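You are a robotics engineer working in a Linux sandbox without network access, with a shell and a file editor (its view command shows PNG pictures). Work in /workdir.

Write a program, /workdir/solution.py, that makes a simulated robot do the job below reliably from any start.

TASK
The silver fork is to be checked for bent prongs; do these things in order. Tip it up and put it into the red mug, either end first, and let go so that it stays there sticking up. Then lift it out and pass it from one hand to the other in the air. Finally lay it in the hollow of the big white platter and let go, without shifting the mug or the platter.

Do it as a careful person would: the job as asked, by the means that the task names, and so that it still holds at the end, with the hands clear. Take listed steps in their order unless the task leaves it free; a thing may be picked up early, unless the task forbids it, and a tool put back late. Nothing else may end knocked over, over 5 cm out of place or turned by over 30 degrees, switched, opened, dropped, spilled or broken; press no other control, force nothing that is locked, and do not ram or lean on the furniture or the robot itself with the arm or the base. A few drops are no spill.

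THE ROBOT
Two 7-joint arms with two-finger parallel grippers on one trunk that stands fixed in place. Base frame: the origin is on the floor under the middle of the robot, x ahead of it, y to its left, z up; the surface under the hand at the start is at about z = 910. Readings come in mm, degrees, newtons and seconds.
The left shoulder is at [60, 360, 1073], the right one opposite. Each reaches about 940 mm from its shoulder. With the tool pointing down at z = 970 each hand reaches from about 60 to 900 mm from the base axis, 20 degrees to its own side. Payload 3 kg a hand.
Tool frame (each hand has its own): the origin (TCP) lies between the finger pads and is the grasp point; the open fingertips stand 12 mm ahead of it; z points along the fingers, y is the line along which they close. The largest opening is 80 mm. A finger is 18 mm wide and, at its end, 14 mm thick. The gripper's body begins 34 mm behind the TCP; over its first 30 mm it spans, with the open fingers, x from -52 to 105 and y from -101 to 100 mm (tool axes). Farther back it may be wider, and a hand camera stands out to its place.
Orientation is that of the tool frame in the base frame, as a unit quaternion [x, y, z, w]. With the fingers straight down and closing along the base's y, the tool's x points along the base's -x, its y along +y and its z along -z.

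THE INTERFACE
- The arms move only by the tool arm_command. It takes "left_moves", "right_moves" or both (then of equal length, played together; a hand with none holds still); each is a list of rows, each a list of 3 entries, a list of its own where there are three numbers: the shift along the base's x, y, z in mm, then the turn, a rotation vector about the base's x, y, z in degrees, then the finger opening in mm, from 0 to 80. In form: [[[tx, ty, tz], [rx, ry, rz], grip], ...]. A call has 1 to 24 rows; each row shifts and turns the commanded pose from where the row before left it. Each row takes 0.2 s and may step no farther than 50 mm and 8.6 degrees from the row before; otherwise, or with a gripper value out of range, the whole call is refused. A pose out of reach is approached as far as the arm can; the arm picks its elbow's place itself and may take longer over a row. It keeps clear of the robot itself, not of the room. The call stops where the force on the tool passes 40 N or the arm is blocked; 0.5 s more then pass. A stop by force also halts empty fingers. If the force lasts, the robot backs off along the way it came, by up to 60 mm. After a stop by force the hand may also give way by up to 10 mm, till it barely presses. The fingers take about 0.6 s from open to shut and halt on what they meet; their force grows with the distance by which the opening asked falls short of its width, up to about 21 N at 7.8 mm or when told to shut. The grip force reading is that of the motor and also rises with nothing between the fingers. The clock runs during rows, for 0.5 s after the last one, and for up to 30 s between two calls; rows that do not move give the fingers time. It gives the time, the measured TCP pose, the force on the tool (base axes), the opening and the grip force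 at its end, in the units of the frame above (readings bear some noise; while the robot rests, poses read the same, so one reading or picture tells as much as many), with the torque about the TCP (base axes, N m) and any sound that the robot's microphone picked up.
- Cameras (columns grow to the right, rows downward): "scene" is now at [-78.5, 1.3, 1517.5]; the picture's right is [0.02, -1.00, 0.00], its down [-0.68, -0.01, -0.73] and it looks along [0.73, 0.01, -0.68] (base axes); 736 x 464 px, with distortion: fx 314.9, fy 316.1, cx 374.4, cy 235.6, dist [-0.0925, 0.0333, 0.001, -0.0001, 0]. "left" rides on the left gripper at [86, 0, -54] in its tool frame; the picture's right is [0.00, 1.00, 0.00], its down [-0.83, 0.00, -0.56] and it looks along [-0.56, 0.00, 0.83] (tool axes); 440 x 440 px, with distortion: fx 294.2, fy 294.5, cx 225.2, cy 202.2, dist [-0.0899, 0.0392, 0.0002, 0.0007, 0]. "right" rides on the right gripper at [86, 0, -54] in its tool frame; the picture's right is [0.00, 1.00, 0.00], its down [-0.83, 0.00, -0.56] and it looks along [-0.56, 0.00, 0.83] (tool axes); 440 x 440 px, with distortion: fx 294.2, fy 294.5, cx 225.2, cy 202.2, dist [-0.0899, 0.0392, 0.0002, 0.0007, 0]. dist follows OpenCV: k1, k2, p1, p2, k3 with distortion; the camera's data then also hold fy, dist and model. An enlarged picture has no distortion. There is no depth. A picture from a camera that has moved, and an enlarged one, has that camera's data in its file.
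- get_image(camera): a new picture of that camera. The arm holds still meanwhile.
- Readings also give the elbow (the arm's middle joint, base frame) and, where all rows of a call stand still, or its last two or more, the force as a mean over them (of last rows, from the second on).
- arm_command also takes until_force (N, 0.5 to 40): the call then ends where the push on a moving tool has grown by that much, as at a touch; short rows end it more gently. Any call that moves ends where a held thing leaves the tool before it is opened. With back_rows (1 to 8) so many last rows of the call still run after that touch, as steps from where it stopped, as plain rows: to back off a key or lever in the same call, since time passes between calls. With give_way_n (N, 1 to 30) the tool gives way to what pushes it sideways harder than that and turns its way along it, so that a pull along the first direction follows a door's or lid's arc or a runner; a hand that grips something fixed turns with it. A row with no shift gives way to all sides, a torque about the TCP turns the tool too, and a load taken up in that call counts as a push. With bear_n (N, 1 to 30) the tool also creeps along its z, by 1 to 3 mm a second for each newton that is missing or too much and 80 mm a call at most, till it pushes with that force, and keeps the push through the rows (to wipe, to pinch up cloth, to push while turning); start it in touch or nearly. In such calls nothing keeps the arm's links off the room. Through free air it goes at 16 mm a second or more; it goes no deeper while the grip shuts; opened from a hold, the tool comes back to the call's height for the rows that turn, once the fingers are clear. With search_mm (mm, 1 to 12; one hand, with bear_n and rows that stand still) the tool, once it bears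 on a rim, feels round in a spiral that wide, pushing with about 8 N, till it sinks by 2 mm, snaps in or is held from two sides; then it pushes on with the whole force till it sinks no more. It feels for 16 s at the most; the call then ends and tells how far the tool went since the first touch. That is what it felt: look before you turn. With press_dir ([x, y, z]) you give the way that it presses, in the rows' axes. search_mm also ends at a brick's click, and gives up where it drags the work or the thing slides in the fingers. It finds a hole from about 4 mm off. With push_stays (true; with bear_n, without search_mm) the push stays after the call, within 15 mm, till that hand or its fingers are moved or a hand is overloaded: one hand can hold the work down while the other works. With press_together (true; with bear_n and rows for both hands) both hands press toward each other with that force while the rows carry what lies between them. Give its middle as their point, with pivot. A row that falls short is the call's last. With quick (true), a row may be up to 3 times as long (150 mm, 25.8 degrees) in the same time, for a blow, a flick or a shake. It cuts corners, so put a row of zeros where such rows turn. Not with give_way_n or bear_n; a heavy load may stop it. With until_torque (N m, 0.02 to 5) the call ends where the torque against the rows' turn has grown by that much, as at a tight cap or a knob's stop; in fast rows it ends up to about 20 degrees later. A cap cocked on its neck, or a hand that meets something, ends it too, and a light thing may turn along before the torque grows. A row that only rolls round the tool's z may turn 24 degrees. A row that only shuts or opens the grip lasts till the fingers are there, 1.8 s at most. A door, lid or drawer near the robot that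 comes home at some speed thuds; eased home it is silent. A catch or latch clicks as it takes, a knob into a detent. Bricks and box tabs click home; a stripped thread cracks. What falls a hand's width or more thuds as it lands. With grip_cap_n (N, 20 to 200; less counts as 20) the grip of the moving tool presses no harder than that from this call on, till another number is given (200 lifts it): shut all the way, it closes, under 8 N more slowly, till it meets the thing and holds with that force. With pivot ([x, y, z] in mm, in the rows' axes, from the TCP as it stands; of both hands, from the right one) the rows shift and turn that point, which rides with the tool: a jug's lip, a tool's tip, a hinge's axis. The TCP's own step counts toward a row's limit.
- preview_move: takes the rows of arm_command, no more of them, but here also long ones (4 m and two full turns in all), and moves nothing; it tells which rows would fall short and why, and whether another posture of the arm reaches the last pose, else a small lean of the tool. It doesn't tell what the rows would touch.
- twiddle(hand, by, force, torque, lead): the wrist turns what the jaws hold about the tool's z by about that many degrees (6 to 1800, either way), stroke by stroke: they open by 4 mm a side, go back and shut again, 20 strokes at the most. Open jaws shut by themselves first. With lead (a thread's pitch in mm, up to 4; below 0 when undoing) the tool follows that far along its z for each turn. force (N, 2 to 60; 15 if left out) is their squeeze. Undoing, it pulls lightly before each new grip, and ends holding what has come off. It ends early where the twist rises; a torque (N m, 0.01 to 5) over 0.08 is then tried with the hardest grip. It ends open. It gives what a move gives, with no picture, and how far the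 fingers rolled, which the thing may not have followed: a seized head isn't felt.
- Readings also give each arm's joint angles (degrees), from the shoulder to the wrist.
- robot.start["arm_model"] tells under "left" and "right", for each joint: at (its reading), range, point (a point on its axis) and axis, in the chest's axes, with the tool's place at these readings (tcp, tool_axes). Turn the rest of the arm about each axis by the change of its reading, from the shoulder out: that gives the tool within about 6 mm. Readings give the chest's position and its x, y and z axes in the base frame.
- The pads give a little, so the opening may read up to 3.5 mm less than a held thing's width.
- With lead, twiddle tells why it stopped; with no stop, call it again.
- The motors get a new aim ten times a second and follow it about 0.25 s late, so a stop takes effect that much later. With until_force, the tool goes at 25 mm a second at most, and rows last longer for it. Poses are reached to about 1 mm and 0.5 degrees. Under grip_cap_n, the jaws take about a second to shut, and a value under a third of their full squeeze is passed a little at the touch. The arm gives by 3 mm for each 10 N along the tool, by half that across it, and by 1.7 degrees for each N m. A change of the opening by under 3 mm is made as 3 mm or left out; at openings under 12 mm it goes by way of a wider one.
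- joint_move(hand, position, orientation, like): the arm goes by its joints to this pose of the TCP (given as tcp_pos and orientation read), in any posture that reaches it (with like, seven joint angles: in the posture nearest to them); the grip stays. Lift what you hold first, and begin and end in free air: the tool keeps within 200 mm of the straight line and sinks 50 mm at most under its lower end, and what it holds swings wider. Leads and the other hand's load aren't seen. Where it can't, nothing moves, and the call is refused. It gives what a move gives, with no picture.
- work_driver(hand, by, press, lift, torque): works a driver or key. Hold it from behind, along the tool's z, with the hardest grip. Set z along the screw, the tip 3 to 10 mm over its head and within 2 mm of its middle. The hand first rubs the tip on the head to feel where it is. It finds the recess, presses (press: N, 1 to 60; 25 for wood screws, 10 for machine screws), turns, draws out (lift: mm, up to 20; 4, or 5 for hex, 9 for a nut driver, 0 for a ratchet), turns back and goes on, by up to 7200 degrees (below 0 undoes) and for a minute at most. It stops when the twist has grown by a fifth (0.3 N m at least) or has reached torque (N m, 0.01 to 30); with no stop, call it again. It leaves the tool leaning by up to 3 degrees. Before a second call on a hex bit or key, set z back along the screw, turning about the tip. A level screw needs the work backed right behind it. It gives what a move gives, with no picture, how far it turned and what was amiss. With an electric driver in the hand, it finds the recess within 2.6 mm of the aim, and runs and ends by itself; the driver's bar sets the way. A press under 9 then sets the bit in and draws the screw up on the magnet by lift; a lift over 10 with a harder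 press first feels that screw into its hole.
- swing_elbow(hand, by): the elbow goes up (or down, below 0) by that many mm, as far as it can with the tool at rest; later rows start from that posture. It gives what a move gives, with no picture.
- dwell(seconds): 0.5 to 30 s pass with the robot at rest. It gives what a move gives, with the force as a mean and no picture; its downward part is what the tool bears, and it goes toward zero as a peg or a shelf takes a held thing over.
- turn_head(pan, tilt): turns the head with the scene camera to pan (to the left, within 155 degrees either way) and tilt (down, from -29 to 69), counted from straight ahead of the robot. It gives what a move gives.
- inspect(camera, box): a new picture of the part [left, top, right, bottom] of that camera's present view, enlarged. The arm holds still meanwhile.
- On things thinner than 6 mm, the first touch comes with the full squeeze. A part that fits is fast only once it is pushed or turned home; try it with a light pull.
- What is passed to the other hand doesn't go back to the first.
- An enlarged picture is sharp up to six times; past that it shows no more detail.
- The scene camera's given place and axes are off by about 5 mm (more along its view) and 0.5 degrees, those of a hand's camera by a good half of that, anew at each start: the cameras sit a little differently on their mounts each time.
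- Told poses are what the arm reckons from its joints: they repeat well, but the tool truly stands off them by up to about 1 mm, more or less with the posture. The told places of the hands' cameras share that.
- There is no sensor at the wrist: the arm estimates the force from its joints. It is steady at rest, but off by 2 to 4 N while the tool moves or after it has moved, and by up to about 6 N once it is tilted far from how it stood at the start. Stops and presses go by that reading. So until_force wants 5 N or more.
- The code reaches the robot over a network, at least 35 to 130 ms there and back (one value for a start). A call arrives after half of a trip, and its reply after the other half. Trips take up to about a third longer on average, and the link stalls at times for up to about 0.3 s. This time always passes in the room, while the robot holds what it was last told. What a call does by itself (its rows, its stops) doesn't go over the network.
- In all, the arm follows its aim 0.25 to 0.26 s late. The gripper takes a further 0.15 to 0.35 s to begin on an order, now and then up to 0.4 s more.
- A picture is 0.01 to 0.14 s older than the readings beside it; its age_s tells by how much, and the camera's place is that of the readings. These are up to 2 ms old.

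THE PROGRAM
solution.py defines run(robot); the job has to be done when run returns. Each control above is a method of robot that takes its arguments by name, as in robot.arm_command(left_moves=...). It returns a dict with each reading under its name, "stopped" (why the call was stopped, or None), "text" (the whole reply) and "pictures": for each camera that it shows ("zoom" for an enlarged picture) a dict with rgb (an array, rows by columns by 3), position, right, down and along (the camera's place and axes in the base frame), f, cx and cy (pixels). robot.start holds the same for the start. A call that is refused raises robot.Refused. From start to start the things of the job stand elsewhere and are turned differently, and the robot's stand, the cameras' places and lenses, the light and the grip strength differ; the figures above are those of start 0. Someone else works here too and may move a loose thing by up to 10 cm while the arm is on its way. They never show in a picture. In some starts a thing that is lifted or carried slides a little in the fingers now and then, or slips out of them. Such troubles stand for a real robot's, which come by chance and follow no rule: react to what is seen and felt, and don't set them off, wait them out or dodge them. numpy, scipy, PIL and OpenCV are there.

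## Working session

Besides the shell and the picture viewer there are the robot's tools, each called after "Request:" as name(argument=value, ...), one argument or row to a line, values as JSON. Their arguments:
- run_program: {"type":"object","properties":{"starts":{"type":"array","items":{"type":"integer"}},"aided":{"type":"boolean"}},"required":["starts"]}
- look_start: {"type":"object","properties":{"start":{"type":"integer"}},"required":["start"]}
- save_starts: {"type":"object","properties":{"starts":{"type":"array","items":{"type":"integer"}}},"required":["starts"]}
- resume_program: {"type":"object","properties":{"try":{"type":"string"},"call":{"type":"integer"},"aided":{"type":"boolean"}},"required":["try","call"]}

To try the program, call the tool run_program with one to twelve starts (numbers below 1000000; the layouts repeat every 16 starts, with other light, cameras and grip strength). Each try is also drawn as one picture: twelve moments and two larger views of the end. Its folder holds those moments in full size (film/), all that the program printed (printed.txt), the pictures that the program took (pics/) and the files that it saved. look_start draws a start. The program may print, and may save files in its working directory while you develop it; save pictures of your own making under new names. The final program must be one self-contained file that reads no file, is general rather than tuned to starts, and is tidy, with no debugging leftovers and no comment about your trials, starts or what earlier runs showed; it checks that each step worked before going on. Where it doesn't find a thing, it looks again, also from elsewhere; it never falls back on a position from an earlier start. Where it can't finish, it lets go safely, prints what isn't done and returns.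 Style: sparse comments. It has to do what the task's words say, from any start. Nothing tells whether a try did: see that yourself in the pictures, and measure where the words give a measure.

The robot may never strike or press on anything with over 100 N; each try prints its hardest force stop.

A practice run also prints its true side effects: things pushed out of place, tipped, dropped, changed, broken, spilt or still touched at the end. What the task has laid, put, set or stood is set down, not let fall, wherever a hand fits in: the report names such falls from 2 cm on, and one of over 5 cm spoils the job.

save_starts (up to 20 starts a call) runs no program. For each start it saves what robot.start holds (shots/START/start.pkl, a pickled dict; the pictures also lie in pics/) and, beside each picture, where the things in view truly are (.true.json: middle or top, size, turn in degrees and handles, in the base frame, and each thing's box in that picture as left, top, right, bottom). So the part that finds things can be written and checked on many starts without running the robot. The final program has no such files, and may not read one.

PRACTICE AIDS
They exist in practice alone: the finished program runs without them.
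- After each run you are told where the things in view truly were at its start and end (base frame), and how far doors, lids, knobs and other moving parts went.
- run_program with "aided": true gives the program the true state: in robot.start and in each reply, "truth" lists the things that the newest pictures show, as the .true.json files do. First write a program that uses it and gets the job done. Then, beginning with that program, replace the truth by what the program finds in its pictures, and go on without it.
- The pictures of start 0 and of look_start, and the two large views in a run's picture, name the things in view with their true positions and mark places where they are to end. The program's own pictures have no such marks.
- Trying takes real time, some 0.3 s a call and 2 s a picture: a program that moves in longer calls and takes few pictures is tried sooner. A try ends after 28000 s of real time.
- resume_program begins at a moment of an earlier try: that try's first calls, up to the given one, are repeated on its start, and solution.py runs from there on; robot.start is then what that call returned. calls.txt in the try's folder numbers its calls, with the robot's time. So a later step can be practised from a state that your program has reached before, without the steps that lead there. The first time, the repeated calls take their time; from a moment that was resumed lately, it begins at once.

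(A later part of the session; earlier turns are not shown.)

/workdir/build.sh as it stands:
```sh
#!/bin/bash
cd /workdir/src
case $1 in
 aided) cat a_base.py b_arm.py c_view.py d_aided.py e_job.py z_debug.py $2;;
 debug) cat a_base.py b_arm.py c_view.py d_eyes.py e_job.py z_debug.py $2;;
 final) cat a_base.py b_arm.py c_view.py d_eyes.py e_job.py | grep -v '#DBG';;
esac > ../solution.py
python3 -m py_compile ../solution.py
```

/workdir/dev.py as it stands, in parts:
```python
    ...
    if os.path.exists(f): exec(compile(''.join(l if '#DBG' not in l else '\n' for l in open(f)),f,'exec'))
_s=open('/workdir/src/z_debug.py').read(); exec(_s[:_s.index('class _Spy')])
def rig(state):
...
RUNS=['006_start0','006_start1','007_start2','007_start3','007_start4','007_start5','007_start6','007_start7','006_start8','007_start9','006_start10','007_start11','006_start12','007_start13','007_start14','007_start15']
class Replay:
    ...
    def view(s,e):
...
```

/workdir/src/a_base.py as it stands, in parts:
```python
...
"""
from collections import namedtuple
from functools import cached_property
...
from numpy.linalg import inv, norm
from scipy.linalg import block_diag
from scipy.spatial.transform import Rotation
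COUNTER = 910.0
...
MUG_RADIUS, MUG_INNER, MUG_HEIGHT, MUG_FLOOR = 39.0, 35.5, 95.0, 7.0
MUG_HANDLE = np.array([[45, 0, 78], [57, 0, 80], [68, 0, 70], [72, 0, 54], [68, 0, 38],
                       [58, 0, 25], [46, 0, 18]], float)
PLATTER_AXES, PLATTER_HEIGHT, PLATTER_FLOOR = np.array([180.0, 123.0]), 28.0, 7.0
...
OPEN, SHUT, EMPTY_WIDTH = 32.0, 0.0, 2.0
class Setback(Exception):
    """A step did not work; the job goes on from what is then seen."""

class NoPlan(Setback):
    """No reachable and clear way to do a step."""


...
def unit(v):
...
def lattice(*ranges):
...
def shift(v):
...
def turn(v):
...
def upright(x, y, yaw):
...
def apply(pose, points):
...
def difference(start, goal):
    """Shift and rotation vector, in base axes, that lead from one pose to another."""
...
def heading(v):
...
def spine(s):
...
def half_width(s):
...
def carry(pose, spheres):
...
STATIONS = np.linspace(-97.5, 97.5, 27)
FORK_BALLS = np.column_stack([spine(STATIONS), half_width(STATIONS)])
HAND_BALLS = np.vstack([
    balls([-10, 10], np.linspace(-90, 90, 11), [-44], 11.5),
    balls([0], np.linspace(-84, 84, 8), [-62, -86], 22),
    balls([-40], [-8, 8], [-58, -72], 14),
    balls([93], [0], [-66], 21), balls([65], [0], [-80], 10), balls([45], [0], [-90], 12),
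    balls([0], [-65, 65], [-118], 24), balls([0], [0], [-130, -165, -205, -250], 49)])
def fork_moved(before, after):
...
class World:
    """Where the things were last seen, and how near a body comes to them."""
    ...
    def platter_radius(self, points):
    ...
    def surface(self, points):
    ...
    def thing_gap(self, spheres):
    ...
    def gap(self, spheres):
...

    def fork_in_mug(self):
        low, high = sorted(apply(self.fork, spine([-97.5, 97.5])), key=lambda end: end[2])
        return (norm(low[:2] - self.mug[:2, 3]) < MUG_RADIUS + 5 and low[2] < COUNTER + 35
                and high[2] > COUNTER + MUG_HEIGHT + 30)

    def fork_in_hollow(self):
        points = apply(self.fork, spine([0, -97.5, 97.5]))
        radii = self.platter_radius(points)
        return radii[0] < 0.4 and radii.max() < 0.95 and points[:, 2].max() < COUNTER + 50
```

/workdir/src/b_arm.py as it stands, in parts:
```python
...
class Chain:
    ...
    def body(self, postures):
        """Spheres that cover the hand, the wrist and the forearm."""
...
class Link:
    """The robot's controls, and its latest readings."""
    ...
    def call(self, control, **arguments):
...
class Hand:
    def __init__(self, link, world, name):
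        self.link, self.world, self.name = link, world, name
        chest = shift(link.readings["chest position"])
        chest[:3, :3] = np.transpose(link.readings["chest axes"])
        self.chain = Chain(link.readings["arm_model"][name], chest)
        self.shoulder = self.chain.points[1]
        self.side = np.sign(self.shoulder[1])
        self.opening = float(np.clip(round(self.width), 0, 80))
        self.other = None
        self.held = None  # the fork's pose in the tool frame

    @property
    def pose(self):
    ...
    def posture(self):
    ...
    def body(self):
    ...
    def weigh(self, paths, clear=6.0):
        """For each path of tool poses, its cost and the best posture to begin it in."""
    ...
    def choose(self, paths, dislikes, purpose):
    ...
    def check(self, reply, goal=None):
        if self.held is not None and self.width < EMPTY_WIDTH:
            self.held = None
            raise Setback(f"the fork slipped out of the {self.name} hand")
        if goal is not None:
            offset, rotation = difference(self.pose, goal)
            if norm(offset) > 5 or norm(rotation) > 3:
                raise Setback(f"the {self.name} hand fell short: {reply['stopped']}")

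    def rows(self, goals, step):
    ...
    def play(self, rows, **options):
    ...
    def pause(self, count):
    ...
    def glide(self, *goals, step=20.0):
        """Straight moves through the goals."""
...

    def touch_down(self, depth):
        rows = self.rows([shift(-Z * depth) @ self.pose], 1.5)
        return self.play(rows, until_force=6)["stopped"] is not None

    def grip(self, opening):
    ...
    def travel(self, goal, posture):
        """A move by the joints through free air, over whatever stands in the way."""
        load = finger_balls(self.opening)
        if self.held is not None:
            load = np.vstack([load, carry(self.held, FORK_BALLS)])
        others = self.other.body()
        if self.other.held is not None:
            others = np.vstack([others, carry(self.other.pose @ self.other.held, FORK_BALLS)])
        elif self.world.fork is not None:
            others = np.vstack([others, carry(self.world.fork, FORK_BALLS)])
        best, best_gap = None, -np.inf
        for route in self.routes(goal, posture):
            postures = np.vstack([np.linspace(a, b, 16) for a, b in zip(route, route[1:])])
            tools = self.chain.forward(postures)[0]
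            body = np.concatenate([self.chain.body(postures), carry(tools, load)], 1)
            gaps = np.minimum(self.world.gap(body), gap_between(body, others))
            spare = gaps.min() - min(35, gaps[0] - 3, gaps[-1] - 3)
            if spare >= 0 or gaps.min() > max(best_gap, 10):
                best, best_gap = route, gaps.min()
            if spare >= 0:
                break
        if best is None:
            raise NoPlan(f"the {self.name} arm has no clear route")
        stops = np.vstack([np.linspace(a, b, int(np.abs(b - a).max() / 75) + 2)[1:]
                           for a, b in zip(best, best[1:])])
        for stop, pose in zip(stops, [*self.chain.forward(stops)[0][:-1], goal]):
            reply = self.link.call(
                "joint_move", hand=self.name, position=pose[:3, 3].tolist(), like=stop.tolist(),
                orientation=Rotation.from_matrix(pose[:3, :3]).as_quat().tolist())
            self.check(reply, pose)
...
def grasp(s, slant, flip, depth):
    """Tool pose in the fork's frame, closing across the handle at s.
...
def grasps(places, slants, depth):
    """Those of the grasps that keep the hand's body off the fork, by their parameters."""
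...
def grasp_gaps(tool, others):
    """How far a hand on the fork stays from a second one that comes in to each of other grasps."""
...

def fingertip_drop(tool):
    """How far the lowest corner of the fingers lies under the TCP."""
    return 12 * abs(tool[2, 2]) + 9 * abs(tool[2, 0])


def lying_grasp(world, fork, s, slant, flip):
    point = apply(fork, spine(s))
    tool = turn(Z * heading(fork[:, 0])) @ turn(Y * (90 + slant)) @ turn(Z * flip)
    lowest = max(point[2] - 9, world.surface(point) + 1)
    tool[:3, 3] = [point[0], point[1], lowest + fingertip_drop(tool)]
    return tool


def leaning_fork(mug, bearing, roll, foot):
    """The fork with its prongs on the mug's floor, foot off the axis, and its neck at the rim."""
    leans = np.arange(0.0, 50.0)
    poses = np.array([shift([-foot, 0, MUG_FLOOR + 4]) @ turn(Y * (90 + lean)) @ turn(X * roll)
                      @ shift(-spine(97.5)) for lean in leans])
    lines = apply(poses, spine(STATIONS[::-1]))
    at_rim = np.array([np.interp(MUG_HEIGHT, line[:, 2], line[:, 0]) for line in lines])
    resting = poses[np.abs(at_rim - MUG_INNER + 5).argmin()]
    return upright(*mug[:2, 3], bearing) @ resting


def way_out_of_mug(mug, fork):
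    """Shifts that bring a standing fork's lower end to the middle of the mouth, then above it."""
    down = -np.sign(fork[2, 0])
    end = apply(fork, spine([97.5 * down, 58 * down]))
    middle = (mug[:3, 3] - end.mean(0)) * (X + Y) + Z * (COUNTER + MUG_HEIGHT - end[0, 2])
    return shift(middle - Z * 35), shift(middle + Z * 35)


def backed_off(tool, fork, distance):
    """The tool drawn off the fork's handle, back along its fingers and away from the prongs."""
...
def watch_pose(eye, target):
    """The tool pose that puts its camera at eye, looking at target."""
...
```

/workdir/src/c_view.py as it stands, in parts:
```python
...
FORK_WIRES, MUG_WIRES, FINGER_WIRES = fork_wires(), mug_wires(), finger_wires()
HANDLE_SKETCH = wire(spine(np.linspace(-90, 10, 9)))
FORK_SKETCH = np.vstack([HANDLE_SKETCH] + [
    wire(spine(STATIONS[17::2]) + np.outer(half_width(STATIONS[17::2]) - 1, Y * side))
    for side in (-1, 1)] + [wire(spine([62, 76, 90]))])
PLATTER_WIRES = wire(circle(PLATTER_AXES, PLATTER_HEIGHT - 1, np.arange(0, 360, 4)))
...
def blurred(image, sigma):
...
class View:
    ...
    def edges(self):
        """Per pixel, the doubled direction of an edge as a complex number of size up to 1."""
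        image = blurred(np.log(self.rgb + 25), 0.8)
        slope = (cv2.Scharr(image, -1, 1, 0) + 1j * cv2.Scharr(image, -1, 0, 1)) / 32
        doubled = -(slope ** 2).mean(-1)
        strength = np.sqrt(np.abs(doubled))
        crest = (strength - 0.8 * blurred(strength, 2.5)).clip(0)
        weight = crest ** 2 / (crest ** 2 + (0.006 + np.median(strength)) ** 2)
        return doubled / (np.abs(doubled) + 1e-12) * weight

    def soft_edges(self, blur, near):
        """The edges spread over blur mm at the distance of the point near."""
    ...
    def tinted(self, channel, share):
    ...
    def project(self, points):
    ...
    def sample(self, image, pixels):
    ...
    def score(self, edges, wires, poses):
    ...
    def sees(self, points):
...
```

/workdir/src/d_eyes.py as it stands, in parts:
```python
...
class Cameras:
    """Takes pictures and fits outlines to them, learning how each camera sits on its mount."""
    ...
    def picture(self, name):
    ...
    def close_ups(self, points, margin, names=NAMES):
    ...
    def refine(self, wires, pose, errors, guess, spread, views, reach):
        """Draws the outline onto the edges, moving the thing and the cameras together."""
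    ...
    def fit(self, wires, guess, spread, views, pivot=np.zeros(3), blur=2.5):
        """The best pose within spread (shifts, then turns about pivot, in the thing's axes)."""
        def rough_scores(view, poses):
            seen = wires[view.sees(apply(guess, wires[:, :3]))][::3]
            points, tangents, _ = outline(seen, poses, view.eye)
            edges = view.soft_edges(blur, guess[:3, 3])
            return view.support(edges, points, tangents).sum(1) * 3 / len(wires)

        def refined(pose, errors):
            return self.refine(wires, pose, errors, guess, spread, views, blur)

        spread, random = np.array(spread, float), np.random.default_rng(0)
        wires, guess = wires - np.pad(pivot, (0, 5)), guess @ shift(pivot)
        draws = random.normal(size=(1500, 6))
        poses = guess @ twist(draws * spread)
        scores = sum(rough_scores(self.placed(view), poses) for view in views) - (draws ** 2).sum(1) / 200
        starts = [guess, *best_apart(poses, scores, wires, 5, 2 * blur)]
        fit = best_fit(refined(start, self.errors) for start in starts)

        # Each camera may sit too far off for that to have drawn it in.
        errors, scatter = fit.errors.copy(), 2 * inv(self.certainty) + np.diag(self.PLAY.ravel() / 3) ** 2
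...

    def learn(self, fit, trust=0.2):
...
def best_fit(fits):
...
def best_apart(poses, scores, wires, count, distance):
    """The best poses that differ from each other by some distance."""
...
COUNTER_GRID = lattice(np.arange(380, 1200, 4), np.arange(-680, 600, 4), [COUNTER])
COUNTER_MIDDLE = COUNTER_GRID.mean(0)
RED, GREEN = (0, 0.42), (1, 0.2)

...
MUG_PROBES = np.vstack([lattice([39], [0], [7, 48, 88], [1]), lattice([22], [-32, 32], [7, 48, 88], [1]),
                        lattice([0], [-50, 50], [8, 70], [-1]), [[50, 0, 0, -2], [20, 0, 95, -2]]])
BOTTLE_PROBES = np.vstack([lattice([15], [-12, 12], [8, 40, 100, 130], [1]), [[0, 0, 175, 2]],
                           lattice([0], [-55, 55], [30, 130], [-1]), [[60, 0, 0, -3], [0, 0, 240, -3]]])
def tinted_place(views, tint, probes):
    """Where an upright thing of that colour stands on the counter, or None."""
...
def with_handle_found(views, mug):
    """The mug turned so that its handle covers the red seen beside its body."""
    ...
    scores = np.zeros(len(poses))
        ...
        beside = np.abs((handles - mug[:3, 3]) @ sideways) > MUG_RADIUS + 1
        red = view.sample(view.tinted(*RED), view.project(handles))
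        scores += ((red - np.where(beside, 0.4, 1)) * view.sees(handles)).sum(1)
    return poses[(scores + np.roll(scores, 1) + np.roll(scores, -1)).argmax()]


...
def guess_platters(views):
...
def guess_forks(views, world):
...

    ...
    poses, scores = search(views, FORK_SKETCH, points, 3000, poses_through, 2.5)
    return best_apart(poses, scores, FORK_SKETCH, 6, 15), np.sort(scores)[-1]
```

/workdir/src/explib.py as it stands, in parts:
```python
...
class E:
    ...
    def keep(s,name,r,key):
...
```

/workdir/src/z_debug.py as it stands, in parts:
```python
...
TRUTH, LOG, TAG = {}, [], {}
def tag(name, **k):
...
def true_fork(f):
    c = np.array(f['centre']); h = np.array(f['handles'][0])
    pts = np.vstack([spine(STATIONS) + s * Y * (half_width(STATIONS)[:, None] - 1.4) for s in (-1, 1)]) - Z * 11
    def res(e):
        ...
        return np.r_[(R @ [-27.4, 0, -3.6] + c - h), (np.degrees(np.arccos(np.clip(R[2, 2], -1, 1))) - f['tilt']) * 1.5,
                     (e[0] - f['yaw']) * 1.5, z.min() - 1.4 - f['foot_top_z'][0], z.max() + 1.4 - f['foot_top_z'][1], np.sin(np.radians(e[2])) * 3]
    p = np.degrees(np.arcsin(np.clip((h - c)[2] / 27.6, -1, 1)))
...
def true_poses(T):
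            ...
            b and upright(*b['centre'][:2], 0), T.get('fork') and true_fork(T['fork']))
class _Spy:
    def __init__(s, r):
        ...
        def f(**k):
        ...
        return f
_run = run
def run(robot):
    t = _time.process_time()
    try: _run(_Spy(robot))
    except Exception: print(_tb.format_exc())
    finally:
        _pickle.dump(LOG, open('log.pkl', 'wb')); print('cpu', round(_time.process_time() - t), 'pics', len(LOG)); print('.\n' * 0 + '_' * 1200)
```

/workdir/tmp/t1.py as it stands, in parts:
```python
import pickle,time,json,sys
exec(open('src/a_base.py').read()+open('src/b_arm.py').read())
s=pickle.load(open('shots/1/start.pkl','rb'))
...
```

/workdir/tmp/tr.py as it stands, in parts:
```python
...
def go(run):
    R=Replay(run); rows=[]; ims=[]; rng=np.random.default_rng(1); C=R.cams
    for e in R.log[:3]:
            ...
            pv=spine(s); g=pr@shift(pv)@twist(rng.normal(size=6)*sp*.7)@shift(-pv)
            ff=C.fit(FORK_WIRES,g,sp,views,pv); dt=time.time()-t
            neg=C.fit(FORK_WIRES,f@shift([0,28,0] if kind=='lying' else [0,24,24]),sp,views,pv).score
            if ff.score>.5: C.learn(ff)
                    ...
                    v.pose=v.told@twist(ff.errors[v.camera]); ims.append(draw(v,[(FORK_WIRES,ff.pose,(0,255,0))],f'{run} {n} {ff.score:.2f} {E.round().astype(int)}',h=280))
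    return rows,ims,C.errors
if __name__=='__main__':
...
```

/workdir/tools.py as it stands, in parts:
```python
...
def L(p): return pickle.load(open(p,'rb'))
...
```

View /workdir/tmp/v.png

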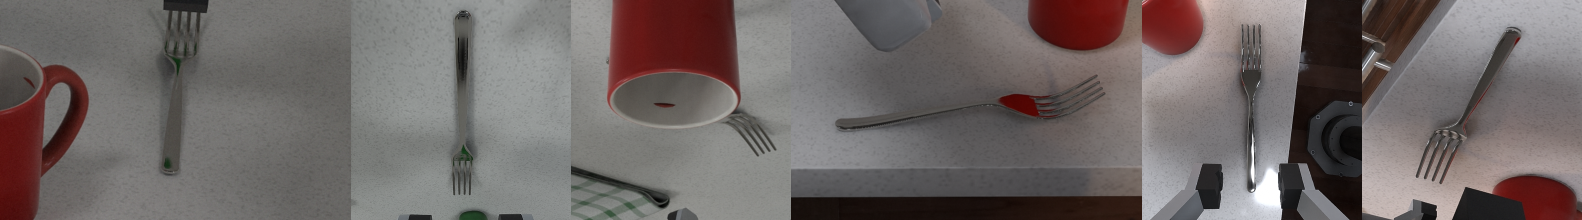

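```bash
cd /workdir && ./py - <<'E'
s=open('src/z_debug.py').read()
s=s.replace("pts = np.vstack([spine(STATIONS) + s * Y * (half_width(STATIONS)[:, None] - 1.4) for s in (-1, 1)]) - Z * 11","pts = lattice([-97.5, 97.5], [-12.3, 12.3], [-11, 11])").replace("z.min() - 1.4 -","z.min() -").replace("z.max() + 1.4 -","z.max() -")
open('src/z_debug.py','w').write(s)
s=open('tmp/tr.py').read()
s=s.replace("ff=C.fit(FORK_WIRES,g,sp,views,pv); dt=time.time()-t","""
            def fit(g):
                if kind=='stand':
                    seat=lambda f:f@shift(X*(COUNTER+MUG_FLOOR+1.2-apply(f,spine(97.5))[2])/f[2,0])
                    g=C.fit(FORK_WIRES,seat(g),[1.5]+sp[1:],views,pv).pose
                    return C.fit(FORK_WIRES,seat(g),[1.5,2,2,10,3,3],views,pv)
                return C.fit(FORK_WIRES,g,sp,views,pv)
            ff=fit(g); dt=time.time()-t""")
s=s.replace("neg=C.fit(FORK_WIRES,f@shift([0,28,0] if kind=='lying' else [0,24,24]),sp,views,pv).score","nf=fit(f@shift([0,28,0] if kind=='lying' else [0,24,24])); neg=nf.score; keep.append((n,kind,ff.pose,ff.errors,nf.pose,nf.errors,R.w.mug,C.certainty))")
s=s.replace("rows=[]; ims=[];","rows=[]; ims=[]; keep=[];").replace("    return rows,ims,C.errors","    import pickle; pickle.dump(keep,open(f'tmp/keep_{run}.pkl','wb'))\n    return rows,ims,C.errors")
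open('tmp/tr.py','w').write(s)
s=open('src/d_eyes.py').read()
s=s.replace("red = view.sample(view.tinted(*RED), view.project(handles))\n        scores += ((red - np.where(beside, 0.4, 1)) * view.sees(handles)).sum(1)","red = view.sample(view.tinted(*REDDISH), view.project(handles))\n        scores += ((red - 0.35) * beside * view.sees(handles)).sum(1)").replace("RED, GREEN = (0, 0.42), (1, 0.2)","RED, REDDISH, GREEN = (0, 0.42), (0, 0.24), (1, 0.2)")
open('src/d_eyes.py','w').write(s)
s=open('src/a_base.py').read()
s=s.replace("""[[45, 0, 78], [57, 0, 80], [68, 0, 70], [72, 0, 54], [68, 0, 38],
                       [58, 0, 25], [46, 0, 18]]""","""[[45, 0, 78], [57, 0, 79], [67, 0, 70], [71, 0, 54], [67, 0, 38],
                       [58, 0, 26], [46, 0, 18]]""")
open('src/a_base.py','w').write(s)
E
./py tmp/tr.py
cat > tmp/ed.py <<'E'
from dev import *
from multiprocessing import Pool
VAR=[(.8,.8,.006,1,1),(.8,.8,.003,.7,1),(.8,.8,.002,.4,1),(1.1,.8,.002,.7,1),(.8,.6,.004,1,1),(.8,.8,.003,.7,2),(.8,.8,.002,.4,2),(.6,.8,.003,.5,2)]
def go(run):
    R=Replay(run); out=[]
    for n,kind,p,pe,q,qe,mug,cert in L(f'tmp/keep_{run}.pkl'):
        R.w.mug=mug; views=[R.view(e) for e in R.groups[n]]; row=[]
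        for sg,sub,t0,tm,sm in VAR:
            for v in views:
                image = blurred(np.log(v.rgb + 25), sg)
                slope = (cv2.Scharr(image, -1, 1, 0) + 1j * cv2.Scharr(image, -1, 0, 1)) / 32
                doubled = -(slope ** 2).mean(-1)
                strength = np.sqrt(np.abs(doubled))
                crest = (strength - sub * blurred(strength, 2.5)).clip(0)
                weight = crest ** 2 / (crest ** 2 + (t0 + tm*np.median(strength)) ** 2)
                if sm==2: v.edges=blurred(doubled,1.5)/(blurred(np.abs(doubled),1.5)+1e-12)*weight
                else: v.edges=doubled / (np.abs(doubled) + 1e-12) * weight
            r=[]
            for a,b in((p,pe),(q,qe)):
                R.cams.errors,R.cams.certainty=b,cert; r.append(R.cams.refine(FORK_WIRES,a,b,a,np.ones(6),views,.8).score)
            row.append(r)
        out.append((kind,row))
    return out
res=sum(Pool(2).map(go,RUNS),[])
for i,v in enumerate(VAR):
    print(v,end=' ')
    for k in('lying','stand','held'):
        A=np.array([r[i] for kk,r in res if kk==k]); print(k,np.percentile(A[:,0],[0,10,50]).round(2),np.percentile(A[:,1],[50,90,100]).round(2),end=' ')
    print()
E
./py tmp/ed.py
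```

```text
finger 32 score [0.62 0.66 0.7 ] neg [0. 0. 0.] mean [ 0.1 -0.2 -1.2 -0.   0.   0. ] sd [1.1 1.4 2.1 0.1 0.  0.1] max [2.4 2.8 6.8 0.1 0.1 0.2] t 0.0
mug 36 score [0.57 0.58 0.68] neg [0. 0. 0.] mean [ 0.9 -0.4  0.   0.   0.  -2.9] sd [ 2.   1.9  0.   0.   0.  29.5] max [  6.4   4.5   0.    0.    0.  171. ] t 1.2
platter 36 score [0.37 0.43 0.58] neg [0.43 0.63 0.63] mean [-0.1 -0.5  0.   0.  -0.  -0.4] sd [1.6 1.7 0.1 0.1 0.1 0.4] max [4.5 4.9 0.4 0.2 0.2 1.1] t 3.5
lying 55 score [0.43 0.49 0.6 ] neg [0.17 0.27 0.32] mean [ 0.3  0.  -0.6 -0.1  0.  -0.1] sd [0.7 0.6 0.4 1.1 0.4 0.3] max [1.7 1.4 1.3 3.2 1.4 0.5] t 0.7
stand 45 score [0.3  0.4  0.59] neg [0.21 0.4  0.6 ] mean [ 0.2  0.1 -0.9  0.9  0.2  0.2] sd [2.2 0.6 1.1 6.9 1.6 2.1] max [ 9.7  2.3  3.8 34.6  9.5 11.6] t 1.0
held 105 score [0.48 0.54 0.63] neg [0.26 0.36 0.39] mean [ 0.6  0.  -0.7  0.3  0.   0. ] sd [0.9 0.5 1.  3.3 0.6 0.3] max [2.6 1.8 3.5 9.7 1.8 0.8] t 0.7
[[-0.24 -0.76  0.68 -0.18  0.18 -0.03]
 [ 0.2  -0.16 -1.67 -0.19  0.02  0.01]
 [-0.18 -0.13  0.15 -0.03  0.06 -0.06]] [[2.11 2.9  5.91 0.22 0.24 0.35]
 [0.94 1.49 2.27 0.18 0.21 0.16]
 [1.34 1.08 1.49 0.16 0.1  0.15]] 14
(0.8, 0.8, 0.006, 1, 1) lying [0.44 0.54 0.61] [0.24 0.34 0.42] stand [0.32 0.49 0.59] [0.22 0.31 0.63] held [0.5  0.57 0.64] [0.29 0.37 0.43] 
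(0.8, 0.8, 0.003, 0.7, 1) lying [0.53 0.61 0.67] [0.28 0.39 0.46] stand [0.37 0.55 0.65] [0.25 0.36 0.69] held [0.55 0.62 0.68] [0.33 0.4  0.45] 
(0.8, 0.8, 0.002, 0.4, 1) lying [0.58 0.64 0.71] [0.32 0.44 0.49] stand [0.42 0.59 0.69] [0.29 0.41 0.72] held [0.58 0.66 0.7 ] [0.35 0.43 0.48] 
(1.1, 0.8, 0.002, 0.7, 1) lying [0.53 0.6  0.67] [0.28 0.4  0.47] stand [0.37 0.55 0.64] [0.26 0.37 0.69] held [0.55 0.62 0.68] [0.33 0.41 0.45] 
(0.8, 0.6, 0.004, 1, 1) lying [0.52 0.6  0.66] [0.28 0.39 0.45] stand [0.37 0.54 0.64] [0.25 0.36 0.68] held [0.56 0.63 0.68] [0.32 0.4  0.44] 
(0.8, 0.8, 0.003, 0.7, 2) lying [0.43 0.5  0.59] [0.24 0.33 0.41] stand [0.33 0.47 0.58] [0.22 0.31 0.64] held [0.43 0.52 0.58] [0.28 0.35 0.4 ] 
(0.8, 0.8, 0.002, 0.4, 2) lying [0.46 0.53 0.61] [0.26 0.36 0.43] stand [0.36 0.5  0.61] [0.24 0.34 0.67] held [0.44 0.54 0.6 ] [0.29 0.37 0.41] 
(0.6, 0.8, 0.003, 0.5, 2) lying [0.45 0.51 0.59] [0.25 0.34 0.42] stand [0.34 0.47 0.59] [0.23 0.32 0.65] held [0.43 0.53 0.59] [0.28 0.35 0.4 ] 
```

```bash
cd /workdir && ./py - <<'E'
s=open('src/c_view.py').read()
s=s.replace("(0.006 + np.median(strength)) ** 2","(0.002 + np.median(strength) / 2) ** 2")
open('src/c_view.py','w').write(s)
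s=open('src/d_eyes.py').read()
s=s.replace("return best_apart(poses, scores, FORK_SKETCH, 6, 15), np.sort(scores)[-1]","return best_apart(poses, scores, FORK_SKETCH, 5, 15)")
s=s.replace('''        spread, random = np.array(spread, float), np.random.default_rng(0)
''','''        if not views:
            return best_fit([])
        spread, random = np.array(spread, float), np.random.default_rng(0)
''')
s+='''def guess_standing_forks(views, mug, former=None):
    bearings, poses = np.arange(0, 360, 4), []
    for roll, foot, skew in product(range(0, 360, 45), (31, 24, 12, 0), (-16, -8, 0, 8, 16)):
        forks = shift(-Z * 2.5) @ leaning_fork(mug, bearings, roll, foot)
        necks = apply(forks, spine(-10))
        poses.extend(shift(necks) @ turn(Z * skew) @ shift(-necks) @ forks)
    poses = np.array(poses)
    scores = sum((view.score(view.soft_edges(3, mug[:3, 3]), HANDLE_SKETCH, poses) for view in views),
                 np.zeros(len(poses)))
    if former is None:
        return best_apart(poses, scores, FORK_WIRES, 4, 20)
    return best_apart(poses, scores + poses[:, :3, 2] @ former[:3, 2], FORK_WIRES, 2, 10)


def open_spots(views):
    """Places with bright counter for a fork's length all round."""
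    brightness = np.max([view.sample(blurred(view.rgb.min(-1), 5), view.project(COUNTER_GRID))
                         for view in views], 0)
    bright = brightness > 0.45 * np.percentile(brightness, 65)
    bright = ndimage.binary_closing(bright.reshape(-1, len(COUNTER_YS)), iterations=3)
    room = ndimage.distance_transform_edt(bright, sampling=4).ravel()
    coarse = (COUNTER_GRID[:, :2] % 40 == 0).all(1)
    return COUNTER_GRID[coarse & (room >= min(120, room[coarse].max()))]


class Eyes:
    """Keeps the world up to date. Each find_ method tells whether the thing was seen."""

    SURE = 0.5
    LYING, STANDING, HELD = [4, 3, 1.5, 3, 1.5, 3], [1.5, 3, 3, 12, 3, 3], [4, 0.7, 3, 6, 7, 1.5]

    def __init__(self, link, world, hands):
        self.link, self.world = link, world
        self.cameras = Cameras(link, world, hands)
        for hand in hands:
            if hand.width > 78:
                own = [self.cameras.lenses[hand.name]]
                self.accept(self.cameras.fit(FINGER_WIRES, hand.pose, [0.1] * 6, own, blur=1), trust=0.5)

    def accept(self, fit, least=SURE, trust=0.2):
        note_fit(self, fit, least)  #DBG
        if fit.score > self.SURE:
            self.cameras.learn(fit, trust)
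        return fit.score > least

    def turn_head(self, pan, tilt):
        self.link.call("turn_head", pan=pan, tilt=tilt)
        self.cameras.picture("scene")

    def overview(self):
        halves = [lattice([480, 800, 1120], ys, [COUNTER + 40]) for ys in ([-520, 60], [-140, 440])]
        views = [view for half in halves for view in self.cameras.close_ups(half, 60, ["scene"])]
        return views + [self.cameras.picture(name) for name in ("left", "right")]

    def find_room(self):
        views = self.overview()
        self.world.bottle = tinted_place(views, GREEN, BOTTLE_PROBES)
        self.world.spots = open_spots(views[:-2] or views)

    def find_mug(self):
        def look_at(guess):
            if guess is None:
                return False
            former, self.world.mug = self.world.mug, guess
            views = self.cameras.close_ups(apply(guess, MUG_WIRES[:, :3]), 55)
            fit = self.cameras.fit(MUG_WIRES, guess, [6, 6, 0.3, 0.1, 0.1, 0.1], views, blur=3)
            if not self.accept(fit):
                self.world.mug = former
                return False
            self.world.mug = fit.pose
            if former is None or norm(difference(former, fit.pose)[0]) > 6:
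                self.world.mug = with_handle_found(map(self.cameras.placed, views), fit.pose)
            return True

        tag('mug')  #DBG
        return look_at(self.world.mug) or look_at(tinted_place(self.overview(), RED, MUG_PROBES))

    def find_platter(self):
        def look_at(guesses, least):
            fit = best_fit(self.cameras.fit(
                PLATTER_WIRES, guess, [7, 7, 0.3, 0.1, 0.1, 4],
                self.cameras.close_ups(apply(guess, PLATTER_WIRES[:, :3]), 30), blur=4) for guess in guesses)
            found = self.accept(fit, least)
            if found:
                self.world.platter = fit.pose
            return found

        tag('platter')  #DBG
        return (self.world.platter is not None and look_at([self.world.platter], 0.45)
                or look_at(guess_platters(self.overview()), 0.45))

    def fit_fork(self, guess, views, former=None):
        if not self.world.in_mug(guess):
            return self.cameras.fit(FORK_WIRES, guess, self.LYING, views)
        return best_fit(self.cameras.fit(FORK_WIRES, leaning, self.STANDING, views, spine(-30))
                        for leaning in guess_standing_forks(views, self.world.mug, former))

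    def find_fork(self, least=SURE + 0.06):
        """Looks for the loose fork where it was, then everywhere."""
        def look_at(guess, former=None):
            points = apply(guess, spine(STATIONS[:16] if self.world.in_mug(guess) else STATIONS))
            return self.fit_fork(guess, self.cameras.close_ups(points, 30), former)

        tag('fork', prior=self.world.fork)  #DBG
        former, self.world.fork = self.world.fork, None
        fit = best_fit([]) if former is None else look_at(former, former)
        if not self.accept(fit):
            views = self.overview()
            guesses = guess_forks(views, self.world) + [leaning_fork(self.world.mug, 0, 0, 24)]
            fits = sorted((self.fit_fork(guess, views) for guess in guesses), key=lambda fit: -fit.score)
            note_fits(fits)  #DBG
            fit = best_fit(look_at(rough.pose) for rough in fits[:3] if rough.score > fits[0].score - 0.1)
            if not self.accept(fit, least):
                return False
        self.world.fork = fit.pose
        return True

    def find_held_fork(self, hand):
        """Measures how the fork sits in the fingers, in which it may have slid or turned."""
        guess = hand.pose @ hand.held
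        tag('fork', prior=guess, holder=hand.name)  #DBG
        s = inv(hand.held)[0, 3]
        views = self.cameras.close_ups(apply(guess, spine(STATIONS)), 30)
        fit = self.cameras.fit(FORK_WIRES, guess, self.HELD, views, spine(s))
        if not self.accept(fit, self.SURE + 0.04):
            views = self.cameras.close_ups(apply(guess, spine(STATIONS)), 80)
            along = unit(spine(s + 10) - spine(s - 10))
            guesses = [guess @ shift(spine(s)) @ turn(Y * pitch) @ turn(along * roll) @ shift(-spine(s))
                       for pitch, roll in ((0, 0), (0, 180), (-15, 0), (15, 0), (-32, 0), (32, 0))]
            fit = best_fit([fit] + [self.cameras.fit(FORK_WIRES, other, np.multiply(self.HELD, 1.6),
                                                     views, spine(s)) for other in guesses])
            if not self.accept(fit, self.SURE - 0.04):
                return False
        hand.held = inv(hand.pose) @ fit.pose
        return True


'''
open('src/d_eyes.py','w').write(s)

s=open('src/a_base.py').read()
s=s.replace("from scipy.linalg","from scipy import ndimage\nfrom scipy.linalg").replace("from collections import namedtuple","from collections import Counter, namedtuple\nfrom contextlib import suppress")
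s=s.replace("def fork_in_mug(self):","def in_mug(self, fork):").replace("def fork_in_hollow(self):","def in_hollow(self, fork):").replace("apply(self.fork,","apply(fork,")
s=s.replace("radii[0] < 0.4 and radii.max() < 0.95","radii[0] < 0.35 and radii.max() < 0.9")
s=s.replace('''class NoPlan(Setback):''','''class Mishap(Setback):
    """A thing was moved or has slipped, which says nothing against the way that was tried."""


class NoPlan(Setback):''')
open('src/a_base.py','w').write(s)

s=open('src/b_arm.py').read()
s=s.replace('''        self.held = None  # the fork's pose in the tool frame
''','''        self.held = None  # the fork's pose in the tool frame
        self.way_out = []  # poses that lead from the work at hand back to free air
''')
s=s.replace('raise Setback(f"the fork slipped','raise Mishap(f"the fork slipped')
s=s.replace('''    def touch_down(self, depth):''','''    def withdraw(self):
        if self.way_out:
            goals, self.way_out = self.way_out, self.way_out[-1:]
            stopped = self.play(self.rows(goals, 12) + self.pause(1))["stopped"]
            self.way_out = []
            if stopped:
                raise Setback(f"the {self.name} hand was stopped: {stopped}")

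    def touch_down(self, depth):''')
s=s.replace('''            spare = gaps.min() - min(35, gaps[0] - 3, gaps[-1] - 3)
            if spare >= 0 or gaps.min() > max(best_gap, 10):
                best, best_gap = route, gaps.min()
            if spare >= 0:
                break
''','''            gone = np.cumsum([0, *norm(np.diff(body[..., :3], axis=0), axis=-1).max(1)])
            wanted = np.minimum(gaps[0] + gone / 3, gaps[-1] + (gone[-1] - gone) / 3).clip(0, 48) - 4
            spare = (gaps - wanted).min()
            if spare > best_spare and gaps.min() > min(12, gaps[0] - 3, gaps[-1] - 3):
                best, best_spare = route, spare
            if spare >= 0:
                break
''').replace("best, best_gap = None","best, best_spare = None")
s=s.replace("return shift(middle - Z * 35), shift(middle + Z * 35)","return shift(middle - Z * 35), shift(middle + Z * 40)")
s=s.replace('''    lowest = max(point[2] - 9, world.surface(point) + 1)''','''    lowest = max(point[2] - 10, world.surface(point))''')
s=s.replace('''def leaning_fork(''','''def laying_path(hand, place, held):
    """Tool poses over and at a place for the fork, with the side that it is held from on top."""
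    face = FACE_DOWN if held[2, 2] > 0 else np.eye(4)
    tool = place @ face @ inv(held)
    inward = unit((hand.shoulder - tool[:3, 3]) * (X + Y))
    return [shift(Z * 75 + inward * 25) @ tool, shift(Z * 20) @ tool, tool]


def leaning_fork(''')
open('src/b_arm.py','w').write(s)
s=open('src/a_base.py').read()
s=s.replace("HAND_BALLS = np","FACE_DOWN = shift(Z * 13.6) @ turn(X * 180) @ turn(Y * 5.1)\nHAND_BALLS = np")
open('src/a_base.py','w').write(s)
E
cat > src/e_job.py <<'E'
# ---------------------------------------------------------------- the job

PICK_GRASPS = grasps((-68, -55, -42, -22), (55, 65, 75, 90, 105, 120), 0)
LIFT_GRASPS = grasps((-72, -62, -48, -34), (-110, -90, -65, -42, -20, 0, 20, 42, 60, 80, 100), 1)
TAKE_GRASPS = grasps((-72, -56, -40, -24, -8), (52, 62, 76, 90, 104, 116, 128), 3)

# The left hand's camera, what it looks at (both mirrored for the right), and the head's pan and tilt.
WATCH_POSTS = [([430, 370, 330], [760, -40, 0], (0, 36)),
               ([560, 400, 400], [800, 120, 0], (-12, 40)),
               ([400, 250, 420], [660, 220, 0], (12, 44))]


class Job:
    def __init__(self, robot):
        self.link, self.world = Link(robot), World()
        self.hands = [Hand(self.link, self.world, name) for name in ("left", "right")]
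        self.hands[0].other, self.hands[1].other = self.hands[::-1]
        self.eyes = Eyes(self.link, self.world, self.hands)
        self.surveyed = self.stood = self.passed = self.laid = False
        self.choice, self.failures, self.known_costs = None, Counter(), {}

    @property
    def holder(self):
        return next((hand for hand in self.hands if hand.held is not None), None)

    @cached_property
    def giver(self):
        return max(self.hands, key=lambda hand: norm(hand.shoulder - self.world.platter[:3, 3]))

    @property
    def taker(self):
        return self.giver.other

    # ---- looking

    def park(self, hand, post=WATCH_POSTS[0]):
        eye, target = np.array(post[:2]) * [1, hand.side, 1] + Z * COUNTER
        hand.go(watch_pose(eye, target))

    def survey(self):
        for glance, post in enumerate(WATCH_POSTS):
            for hand in sorted(self.hands, key=lambda hand: hand.held is not None):
                with suppress(NoPlan):
                    self.park(hand, post)
            self.eyes.turn_head(*post[2])
            if not self.eyes.find_mug():
                missing = "mug"
            elif not self.eyes.find_platter():
                missing = "platter"
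            elif not (self.eyes.find_held_fork(self.holder) if self.holder
                      else self.eyes.find_fork(Eyes.SURE + 0.06 - 0.03 * glance)):
                missing = "fork"
            else:
                self.eyes.find_room()
                self.surveyed = True
                return
        raise Setback(f"the {missing} is nowhere to be seen")

    def see_fork(self):
        if not (self.eyes.find_held_fork(self.holder) if self.holder else self.eyes.find_fork()):
            raise Setback("the fork is out of sight")

    def see_mug(self):
        if not self.eyes.find_mug():
            raise Setback("the mug is out of sight")

    def see_platter(self):
        if not self.eyes.find_platter():
            raise Setback("the platter is out of sight")

    # ---- parts of steps

    def approach(self, hand, path, options, looks, purpose):
        """Takes the best option's path as far as its second pose, looking again at both."""
        dislikes = [dislike + self.failures[purpose, option] for option, dislike in options.items()]
        plan = hand.choose([path(*option) for option in options], dislikes, purpose)
        option = list(options)[plan.index]
        print('PLAN', hand.name, purpose, np.round(option).tolist(), round(plan.cost, 2), plan.posture.round())  #DBG
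        self.choice, poses = (purpose, option), plan.poses
        hand.travel(poses[0], plan.posture)
        hand.way_out = poses[:1]
        for near in (False, True):
            if near:
                hand.glide(poses[1])
            for look in looks:
                look()
            poses = path(*option)
            offset, rotation = difference(plan.poses[2], poses[2])
            gaps = [self.world.gap(carry(np.array(way), HAND_BALLS)).min() for way in (plan.poses, poses)]
            if norm(offset) > 20 or norm(rotation) > 20 or gaps[1] < min(gaps[0] - 5, 8):
                hand.withdraw()
                return None
        return poses

    def close_on_fork(self, hand, fork):
        hand.grip(SHUT)
        if not EMPTY_WIDTH < hand.width < 16:
            hand.grip(OPEN)
            raise Setback(f"the {hand.name} hand missed the fork")
        hand.held = centred(inv(hand.pose) @ fork)
        self.world.fork = None

    def let_go(self, hand):
        self.world.fork, hand.held = hand.pose @ hand.held, None
        hand.grip(OPEN)

    def lay(self, hand, place, options, looks, purpose):
        poses = self.approach(hand, lambda *option: laying_path(hand, place(*option), hand.held),
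                              options, looks, purpose)
        if poses:
            hand.glide(shift(Z * 12) @ poses[2])
            hand.touch_down(20)
            if hand.pose[2, 3] > poses[2][2, 3] + 11:
                raise Setback("something is in the way under the fork")
            self.let_go(hand)
            hand.way_out = poses[1::-1]
            hand.withdraw()
        return bool(poses)

    # ---- looking ahead

    def in_platter(self, along, yaw):
        return self.world.platter @ shift([along, 0, PLATTER_FLOOR]) @ turn(Z * yaw)

    def platter_options(self):
        return {(along, yaw + half): (along / 25) ** 2 + (yaw / 55) ** 2 for along, yaw, half
                in product((0, -14, 14, -30, 30), (0, -20, 20, -42, 42, 90), (0, 180))}

    def take_costs(self):
        """For each grasp of the taking hand, the cost of laying the fork in the platter from it."""
        key = tuple(self.world.platter[:2, 3] // 25)
        if key not in self.known_costs:
            lays = self.platter_options()
            paths = [laying_path(self.taker, self.in_platter(*lay), inv(tool))[::2]
                     for lay in lays for tool in TAKE_GRASPS.values()]
            costs = self.taker.weigh(paths)[0].reshape(len(lays), -1).T + list(lays.values())
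            self.known_costs[key] = (costs.min(1).clip(0, 6)
                                     + [((s + 36) / 45) ** 2 for s, _, _ in TAKE_GRASPS])
        return self.known_costs[key]

    def pass_costs(self, tool):
        """The same, given the grasp of the giving hand."""
        gaps = grasp_gaps(tool, np.array(list(TAKE_GRASPS.values())))
        return np.where(gaps > 9, self.take_costs() + 3 * np.exp(-gaps / 10), np.inf)

    def giving_options(self, choices):
        return {option: min(self.pass_costs(tool).min(), 8) + ((option[0] + 52) / 40) ** 2
                for option, tool in choices.items()}

    def lift_path(self, fork, *option):
        tool = fork @ LIFT_GRASPS[option]
        return [tool @ shift(-Z * 85), tool @ shift(-Z * 42), tool,
                *(move @ tool for move in way_out_of_mug(self.world.mug, fork))]

    def standing_options(self):
        leans = list(product(range(0, 360, 15), (0, 180)))
        lifts = dict(sorted(self.giving_options(LIFT_GRASPS).items(), key=lambda item: item[1])[:30])
        forks = [leaning_fork(self.world.mug, *lean, 30) for lean in leans]
        costs = self.giver.weigh([self.lift_path(fork, *lift) for fork in forks for lift in lifts])[0]
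        costs = (costs.reshape(len(leans), -1) + list(lifts.values())).min(1).clip(0, 10)
        return {(bearing, roll, foot): cost + (24 - foot) / 20 + 1.5 * (roll == 0)
                for (bearing, roll), cost in zip(leans, costs) for foot in (24, 12, 0)}

    def meeting(self):
        """Where the giving hand holds the fork out, and by which grasp the other hand takes it."""
        give, side, spots = inv(self.giver.held), self.taker.side, self.world.spots
        spot_costs = (norm(spots[:, :2] - [600, -20 * side], axis=1) / 400
                      + 2 * np.exp(-norm(spots - self.world.mug[:3, 3], axis=1) / 80))
        pass_costs = self.pass_costs(give)
        forks, takes, costs = [], [], []
        for index in np.argsort(pass_costs)[:4]:
            take = list(TAKE_GRASPS.values())[index]
            toward = unit(give[:3, 2] - take[:3, 2])
            level = turn(Y * np.degrees(np.arctan2(toward[2], toward[0])))
            for spot, yaw, dip, roll in product(np.argsort(spot_costs)[:13:4], (70, 90, 110),
                                                (-20, 0, 20), (-30, 0, 30, 150, 180, 210)):
                fork = shift(spots[spot]) @ turn(Z * yaw * side) @ turn(Y * dip) @ turn(X * roll) @ level
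                forks.append(shift(Z * (110 + 90 * abs(fork[2, 0]))) @ fork)
                takes.append(take)
                costs.append(pass_costs[index] + spot_costs[spot] + 0.2 * abs(fork[2, 1]))
        forks, takes = np.array(forks), np.array(takes)
        costs = self.taker.weigh(np.stack([forks @ takes @ shift(-Z * 80), forks @ takes], 1))[0] + costs
        return self.giver.choose((forks @ give)[:, None], costs, "hold the fork out")

    # ---- steps

    def pick_up(self, hand):
        def path(*option):
            tool = lying_grasp(self.world, self.world.fork, *option)
            return [shift(Z * height) @ tool for height in (100, 30, 0)]

        options = {option: abs(option[0] + 42) / 40 + (option[1] - 55) / 35 for option in PICK_GRASPS}
        if self.stood and hand is self.giver:
            options = self.giving_options(PICK_GRASPS)
        hand.grip(OPEN)
        poses = self.approach(hand, path, options, [self.eyes.find_mug, self.see_fork], "pick up the fork")
        if poses:
            hand.glide(shift(Z * 5) @ poses[2], step=10)
            if hand.touch_down(9):
                hand.glide(shift(Z * 1.5) @ hand.pose)
            self.close_on_fork(hand, self.world.fork)
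            hand.way_out = poses[:1]
            hand.withdraw()
            self.see_fork()

    def stand_in_mug(self, hand):
        def path(*option):
            fork = leaning_fork(self.world.mug, *option)
            inside, above = way_out_of_mug(self.world.mug, fork)
            tool = fork @ inv(hand.held)
            return [above @ tool, shift(-Z * 28) @ above @ tool, inside @ tool, tool,
                    backed_off(tool, fork, 75)]

        looks = [self.see_mug, self.see_fork]
        poses = self.approach(hand, path, self.standing_options(), looks, "stand the fork in the mug")
        if poses:
            above, mouth, inside, down, away = poses
            hand.glide(mouth, inside, step=10)
            hand.way_out = [inside, above]
            hand.glide(down, step=8)
            self.see_mug()
            if not self.world.in_mug(hand.pose @ hand.held):
                raise Mishap("the mug is no longer around the fork")
            self.let_go(hand)
            hand.way_out = [away]
            hand.withdraw()
            self.link.call("dwell", seconds=3)
            if not self.eyes.find_fork():
                self.survey()
            if not self.world.in_mug(self.world.fork):
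                raise Setback("the fork did not stay in the mug")
            self.stood = True

    def lift_out(self, hand):
        hand.grip(OPEN)
        poses = self.approach(hand, lambda *option: self.lift_path(self.world.fork, *option),
                              self.giving_options(LIFT_GRASPS), [self.eyes.find_mug, self.see_fork],
                              "lift the fork out")
        if poses:
            hand.glide(*poses[1:3], step=10)
            self.close_on_fork(hand, self.world.fork)
            hand.way_out = poses[3:]
            hand.withdraw()
            self.see_fork()

    def hand_over(self, giver):
        def path(*option):
            tool = giver.pose @ giver.held @ TAKE_GRASPS[option]
            return [tool @ shift(-Z * back) for back in (80, 35, 0)]

        taker, plan = giver.other, self.meeting()
        print('PASS', (plan.poses[0] @ giver.held)[:3, 3].round(), (plan.poses[0] @ giver.held)[:3, 0].round(2), plan.cost.round(2), plan.posture.round())  #DBG
        giver.travel(plan.poses[0], plan.posture)
        self.see_fork()
        taker.grip(OPEN)
        options = dict(zip(TAKE_GRASPS, self.pass_costs(inv(giver.held))))
        poses = self.approach(taker, path, options, [self.see_fork], "take the fork")
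        if not poses:
            return self.park(taker)
        taker.glide(*poses[1:], step=10)
        fork = giver.pose @ giver.held
        self.close_on_fork(taker, fork)
        giver.held, giver.way_out = None, [backed_off(giver.pose, fork, 100)]
        giver.grip(OPEN)
        giver.withdraw()
        taker.play(taker.pause(3))
        taker.way_out, self.passed = [], True
        self.see_fork()
        self.park(giver)

    def lay_in_platter(self, hand):
        looks = [self.see_platter, self.see_fork]
        if self.lay(hand, self.in_platter, self.platter_options(), looks, "lay the fork in the platter"):
            self.survey()
            if not self.world.in_hollow(self.world.fork):
                raise Setback("the fork does not lie in the platter's hollow")
            self.laid = True

    def lay_aside(self, hand):
        """Lays the fork on open counter, from where it can be taken by a better grasp."""
        picker = self.taker if self.passed else self.giver
        places = [(x, y, yaw) for x, y, _ in self.world.spots for yaw in range(0, 360, 45)
                  if norm([x - 650, y - 100 * picker.side]) < 250]
        if not places:
            raise NoPlan("there is no open counter")
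        forks = upright(*np.transpose(places))
        spheres = carry(forks, FORK_BALLS)
        gaps = np.where(self.world.platter_radius(spheres[..., :3]).min(1) > 1,
                        self.world.thing_gap(spheres), 0)
        costs = picker.weigh([[lying_grasp(self.world, fork, -42, 55, 180)] for fork in forks])[0]
        costs = np.where(gaps > 20, costs.clip(0, 5) + np.exp(-gaps / 50), np.inf)
        self.lay(hand, upright, dict(zip(places, costs)), [self.see_fork], "lay the fork aside")

    def step(self):
        if not self.surveyed:
            return self.survey()
        hand = self.holder
        if hand is None:
            take = self.lift_out if self.world.in_mug(self.world.fork) else self.pick_up
            if self.passed:
                return take(self.taker)
            with suppress(NoPlan):
                return take(self.giver)
            return take(self.taker)
        self.park(hand.other)
        with suppress(NoPlan):
            if self.passed:
                return self.lay_in_platter(hand)
            if not self.stood:
                return self.stand_in_mug(hand)
            if hand is self.giver:
                return self.hand_over(hand)
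        if self.holder:
            self.lay_aside(self.holder)

    def recover(self, setback):
        print(f"Trying again: {setback}.")
        if not isinstance(setback, Mishap):
            self.failures[self.choice] += 1
        self.surveyed = False
        for hand in self.hands:
            with suppress(Setback):
                hand.withdraw()

    def give_up(self):
        with suppress(Setback):
            if self.holder:
                self.lay_aside(self.holder)
        for hand in self.hands:
            with suppress(Setback):
                if hand.held is not None:
                    hand.way_out = [hand.pose]
                    hand.touch_down(hand.pose[2, 3] - COUNTER)
                    self.let_go(hand)
                    hand.withdraw()
                self.park(hand)
        steps = {"standing the fork in the mug": self.stood, "passing it to the other hand": self.passed,
                 "laying it in the platter": self.laid}
        print("Not done:", ", ".join(step for step, done in steps.items() if not done))


def run(robot):
    job = Job(robot)
    for _ in range(45):
        try:
            job.step()
        except Setback as setback:
            job.recover(setback)
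        if job.laid:
            return
        if sum(job.failures.values()) > 7:
            break
    job.give_up()
E
./py - <<'E'
s=open('src/b_arm.py').read()
s=s.replace('''def fingertip_drop(''','''def centred(held):
    """The fork as the closing pads leave it: midway between them, and along them."""
    pinch = apply(held, spine(inv(held)[0, 3]))
    skew = np.degrees(np.cross(held[:3, 0], unit(held[:3, 0] * (X + Z))))
    return shift(pinch * (X + Z)) @ turn(skew) @ shift(-pinch) @ held


def fingertip_drop(''')
open('src/b_arm.py','w').write(s)
s=open('src/z_debug.py').read()
s=s.replace("class _Spy:",'''def _err(pose):
    if pose is None or not TRUTH: return ''
    m, p, b, f = true_poses(TRUTH); t = dict(mug=m, platter=p, fork=f).get(TAG.get('name'))
    if t is None: return ''
    d = inv(t) @ pose; r = difference(np.eye(4), d)[1]
    if TAG['name'] == 'platter': r[2] = (r[2] + 90) % 180 - 90
    return 'err ' + str(np.r_[d[:3, 3], r].round().astype(int).tolist())
def note_fit(eyes, fit, least):
    if fit.pose is None: return
    p = TAG.get('prior')
    print('   fit', TAG.get('n'), TAG.get('name'), TAG.get('holder', ''), 'OK' if fit.score > least else 'REJECT', round(fit.score, 2), fit.pose[:3, 3].round(), round(heading(fit.pose[:, 0])),
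          _err(fit.pose), '' if p is None else f'moved {fork_moved(p, fit.pose):.0f}')
    FITS.append(dict(tag=dict(TAG), pose=fit.pose, errors=fit.errors, score=fit.score, upto=len(LOG), mug=eyes.world.mug, platter=eyes.world.platter, cam=(eyes.cameras.errors, eyes.cameras.certainty)))
def note_fits(fits):
    print('   rough', [(f.pose[:3, 3].round().astype(int).tolist(), int(f.score * 100)) for f in fits if f.pose is not None])
FITS = []
class _Spy:''')
a=s.index("_run = run")
s=s[:a]+'''_run = run
import builtins as _b
_out = None
def print(*a):
    _b.print(*a, file=_out, flush=True)
    if _out and str(a[0]).startswith(('Trying', 'Not done', 'Traceback')): _b.print(str(a[0])[-200:])
def run(robot):
    global _out
    t = _time.process_time(); _out = open('log.txt', 'w')
    try: _run(_Spy(robot))
    except Exception: print(_tb.format_exc())
    finally:
        _pickle.dump(LOG, open('log.pkl', 'wb')); _pickle.dump(FITS, open('fits.pkl', 'wb')); print('cpu', round(_time.process_time() - t), 'pics', len(LOG)); _out.close()
'''
open('src/z_debug.py','w').write(s)
E
cat > summ.sh <<'E'
#!/bin/bash
for d in "$@"; do echo "== $d"; grep -vE '^ +([0-9]+ (joint|arm_c))|^ *$' $d/log.txt | sed -E 's/\[[-0-9. ]{24,}\]//' | cut -c1-170 | uniq; grep -E '^ +[0-9]+ (joint|arm_c).*(stopped|sound|heard)' $d/log.txt | grep -v 'changed by as much' | sed 's/\[[-0-9, ]*\] F/F/' | cut -c1-260; done
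E
./build.sh debug
```

```text
(no output)
```

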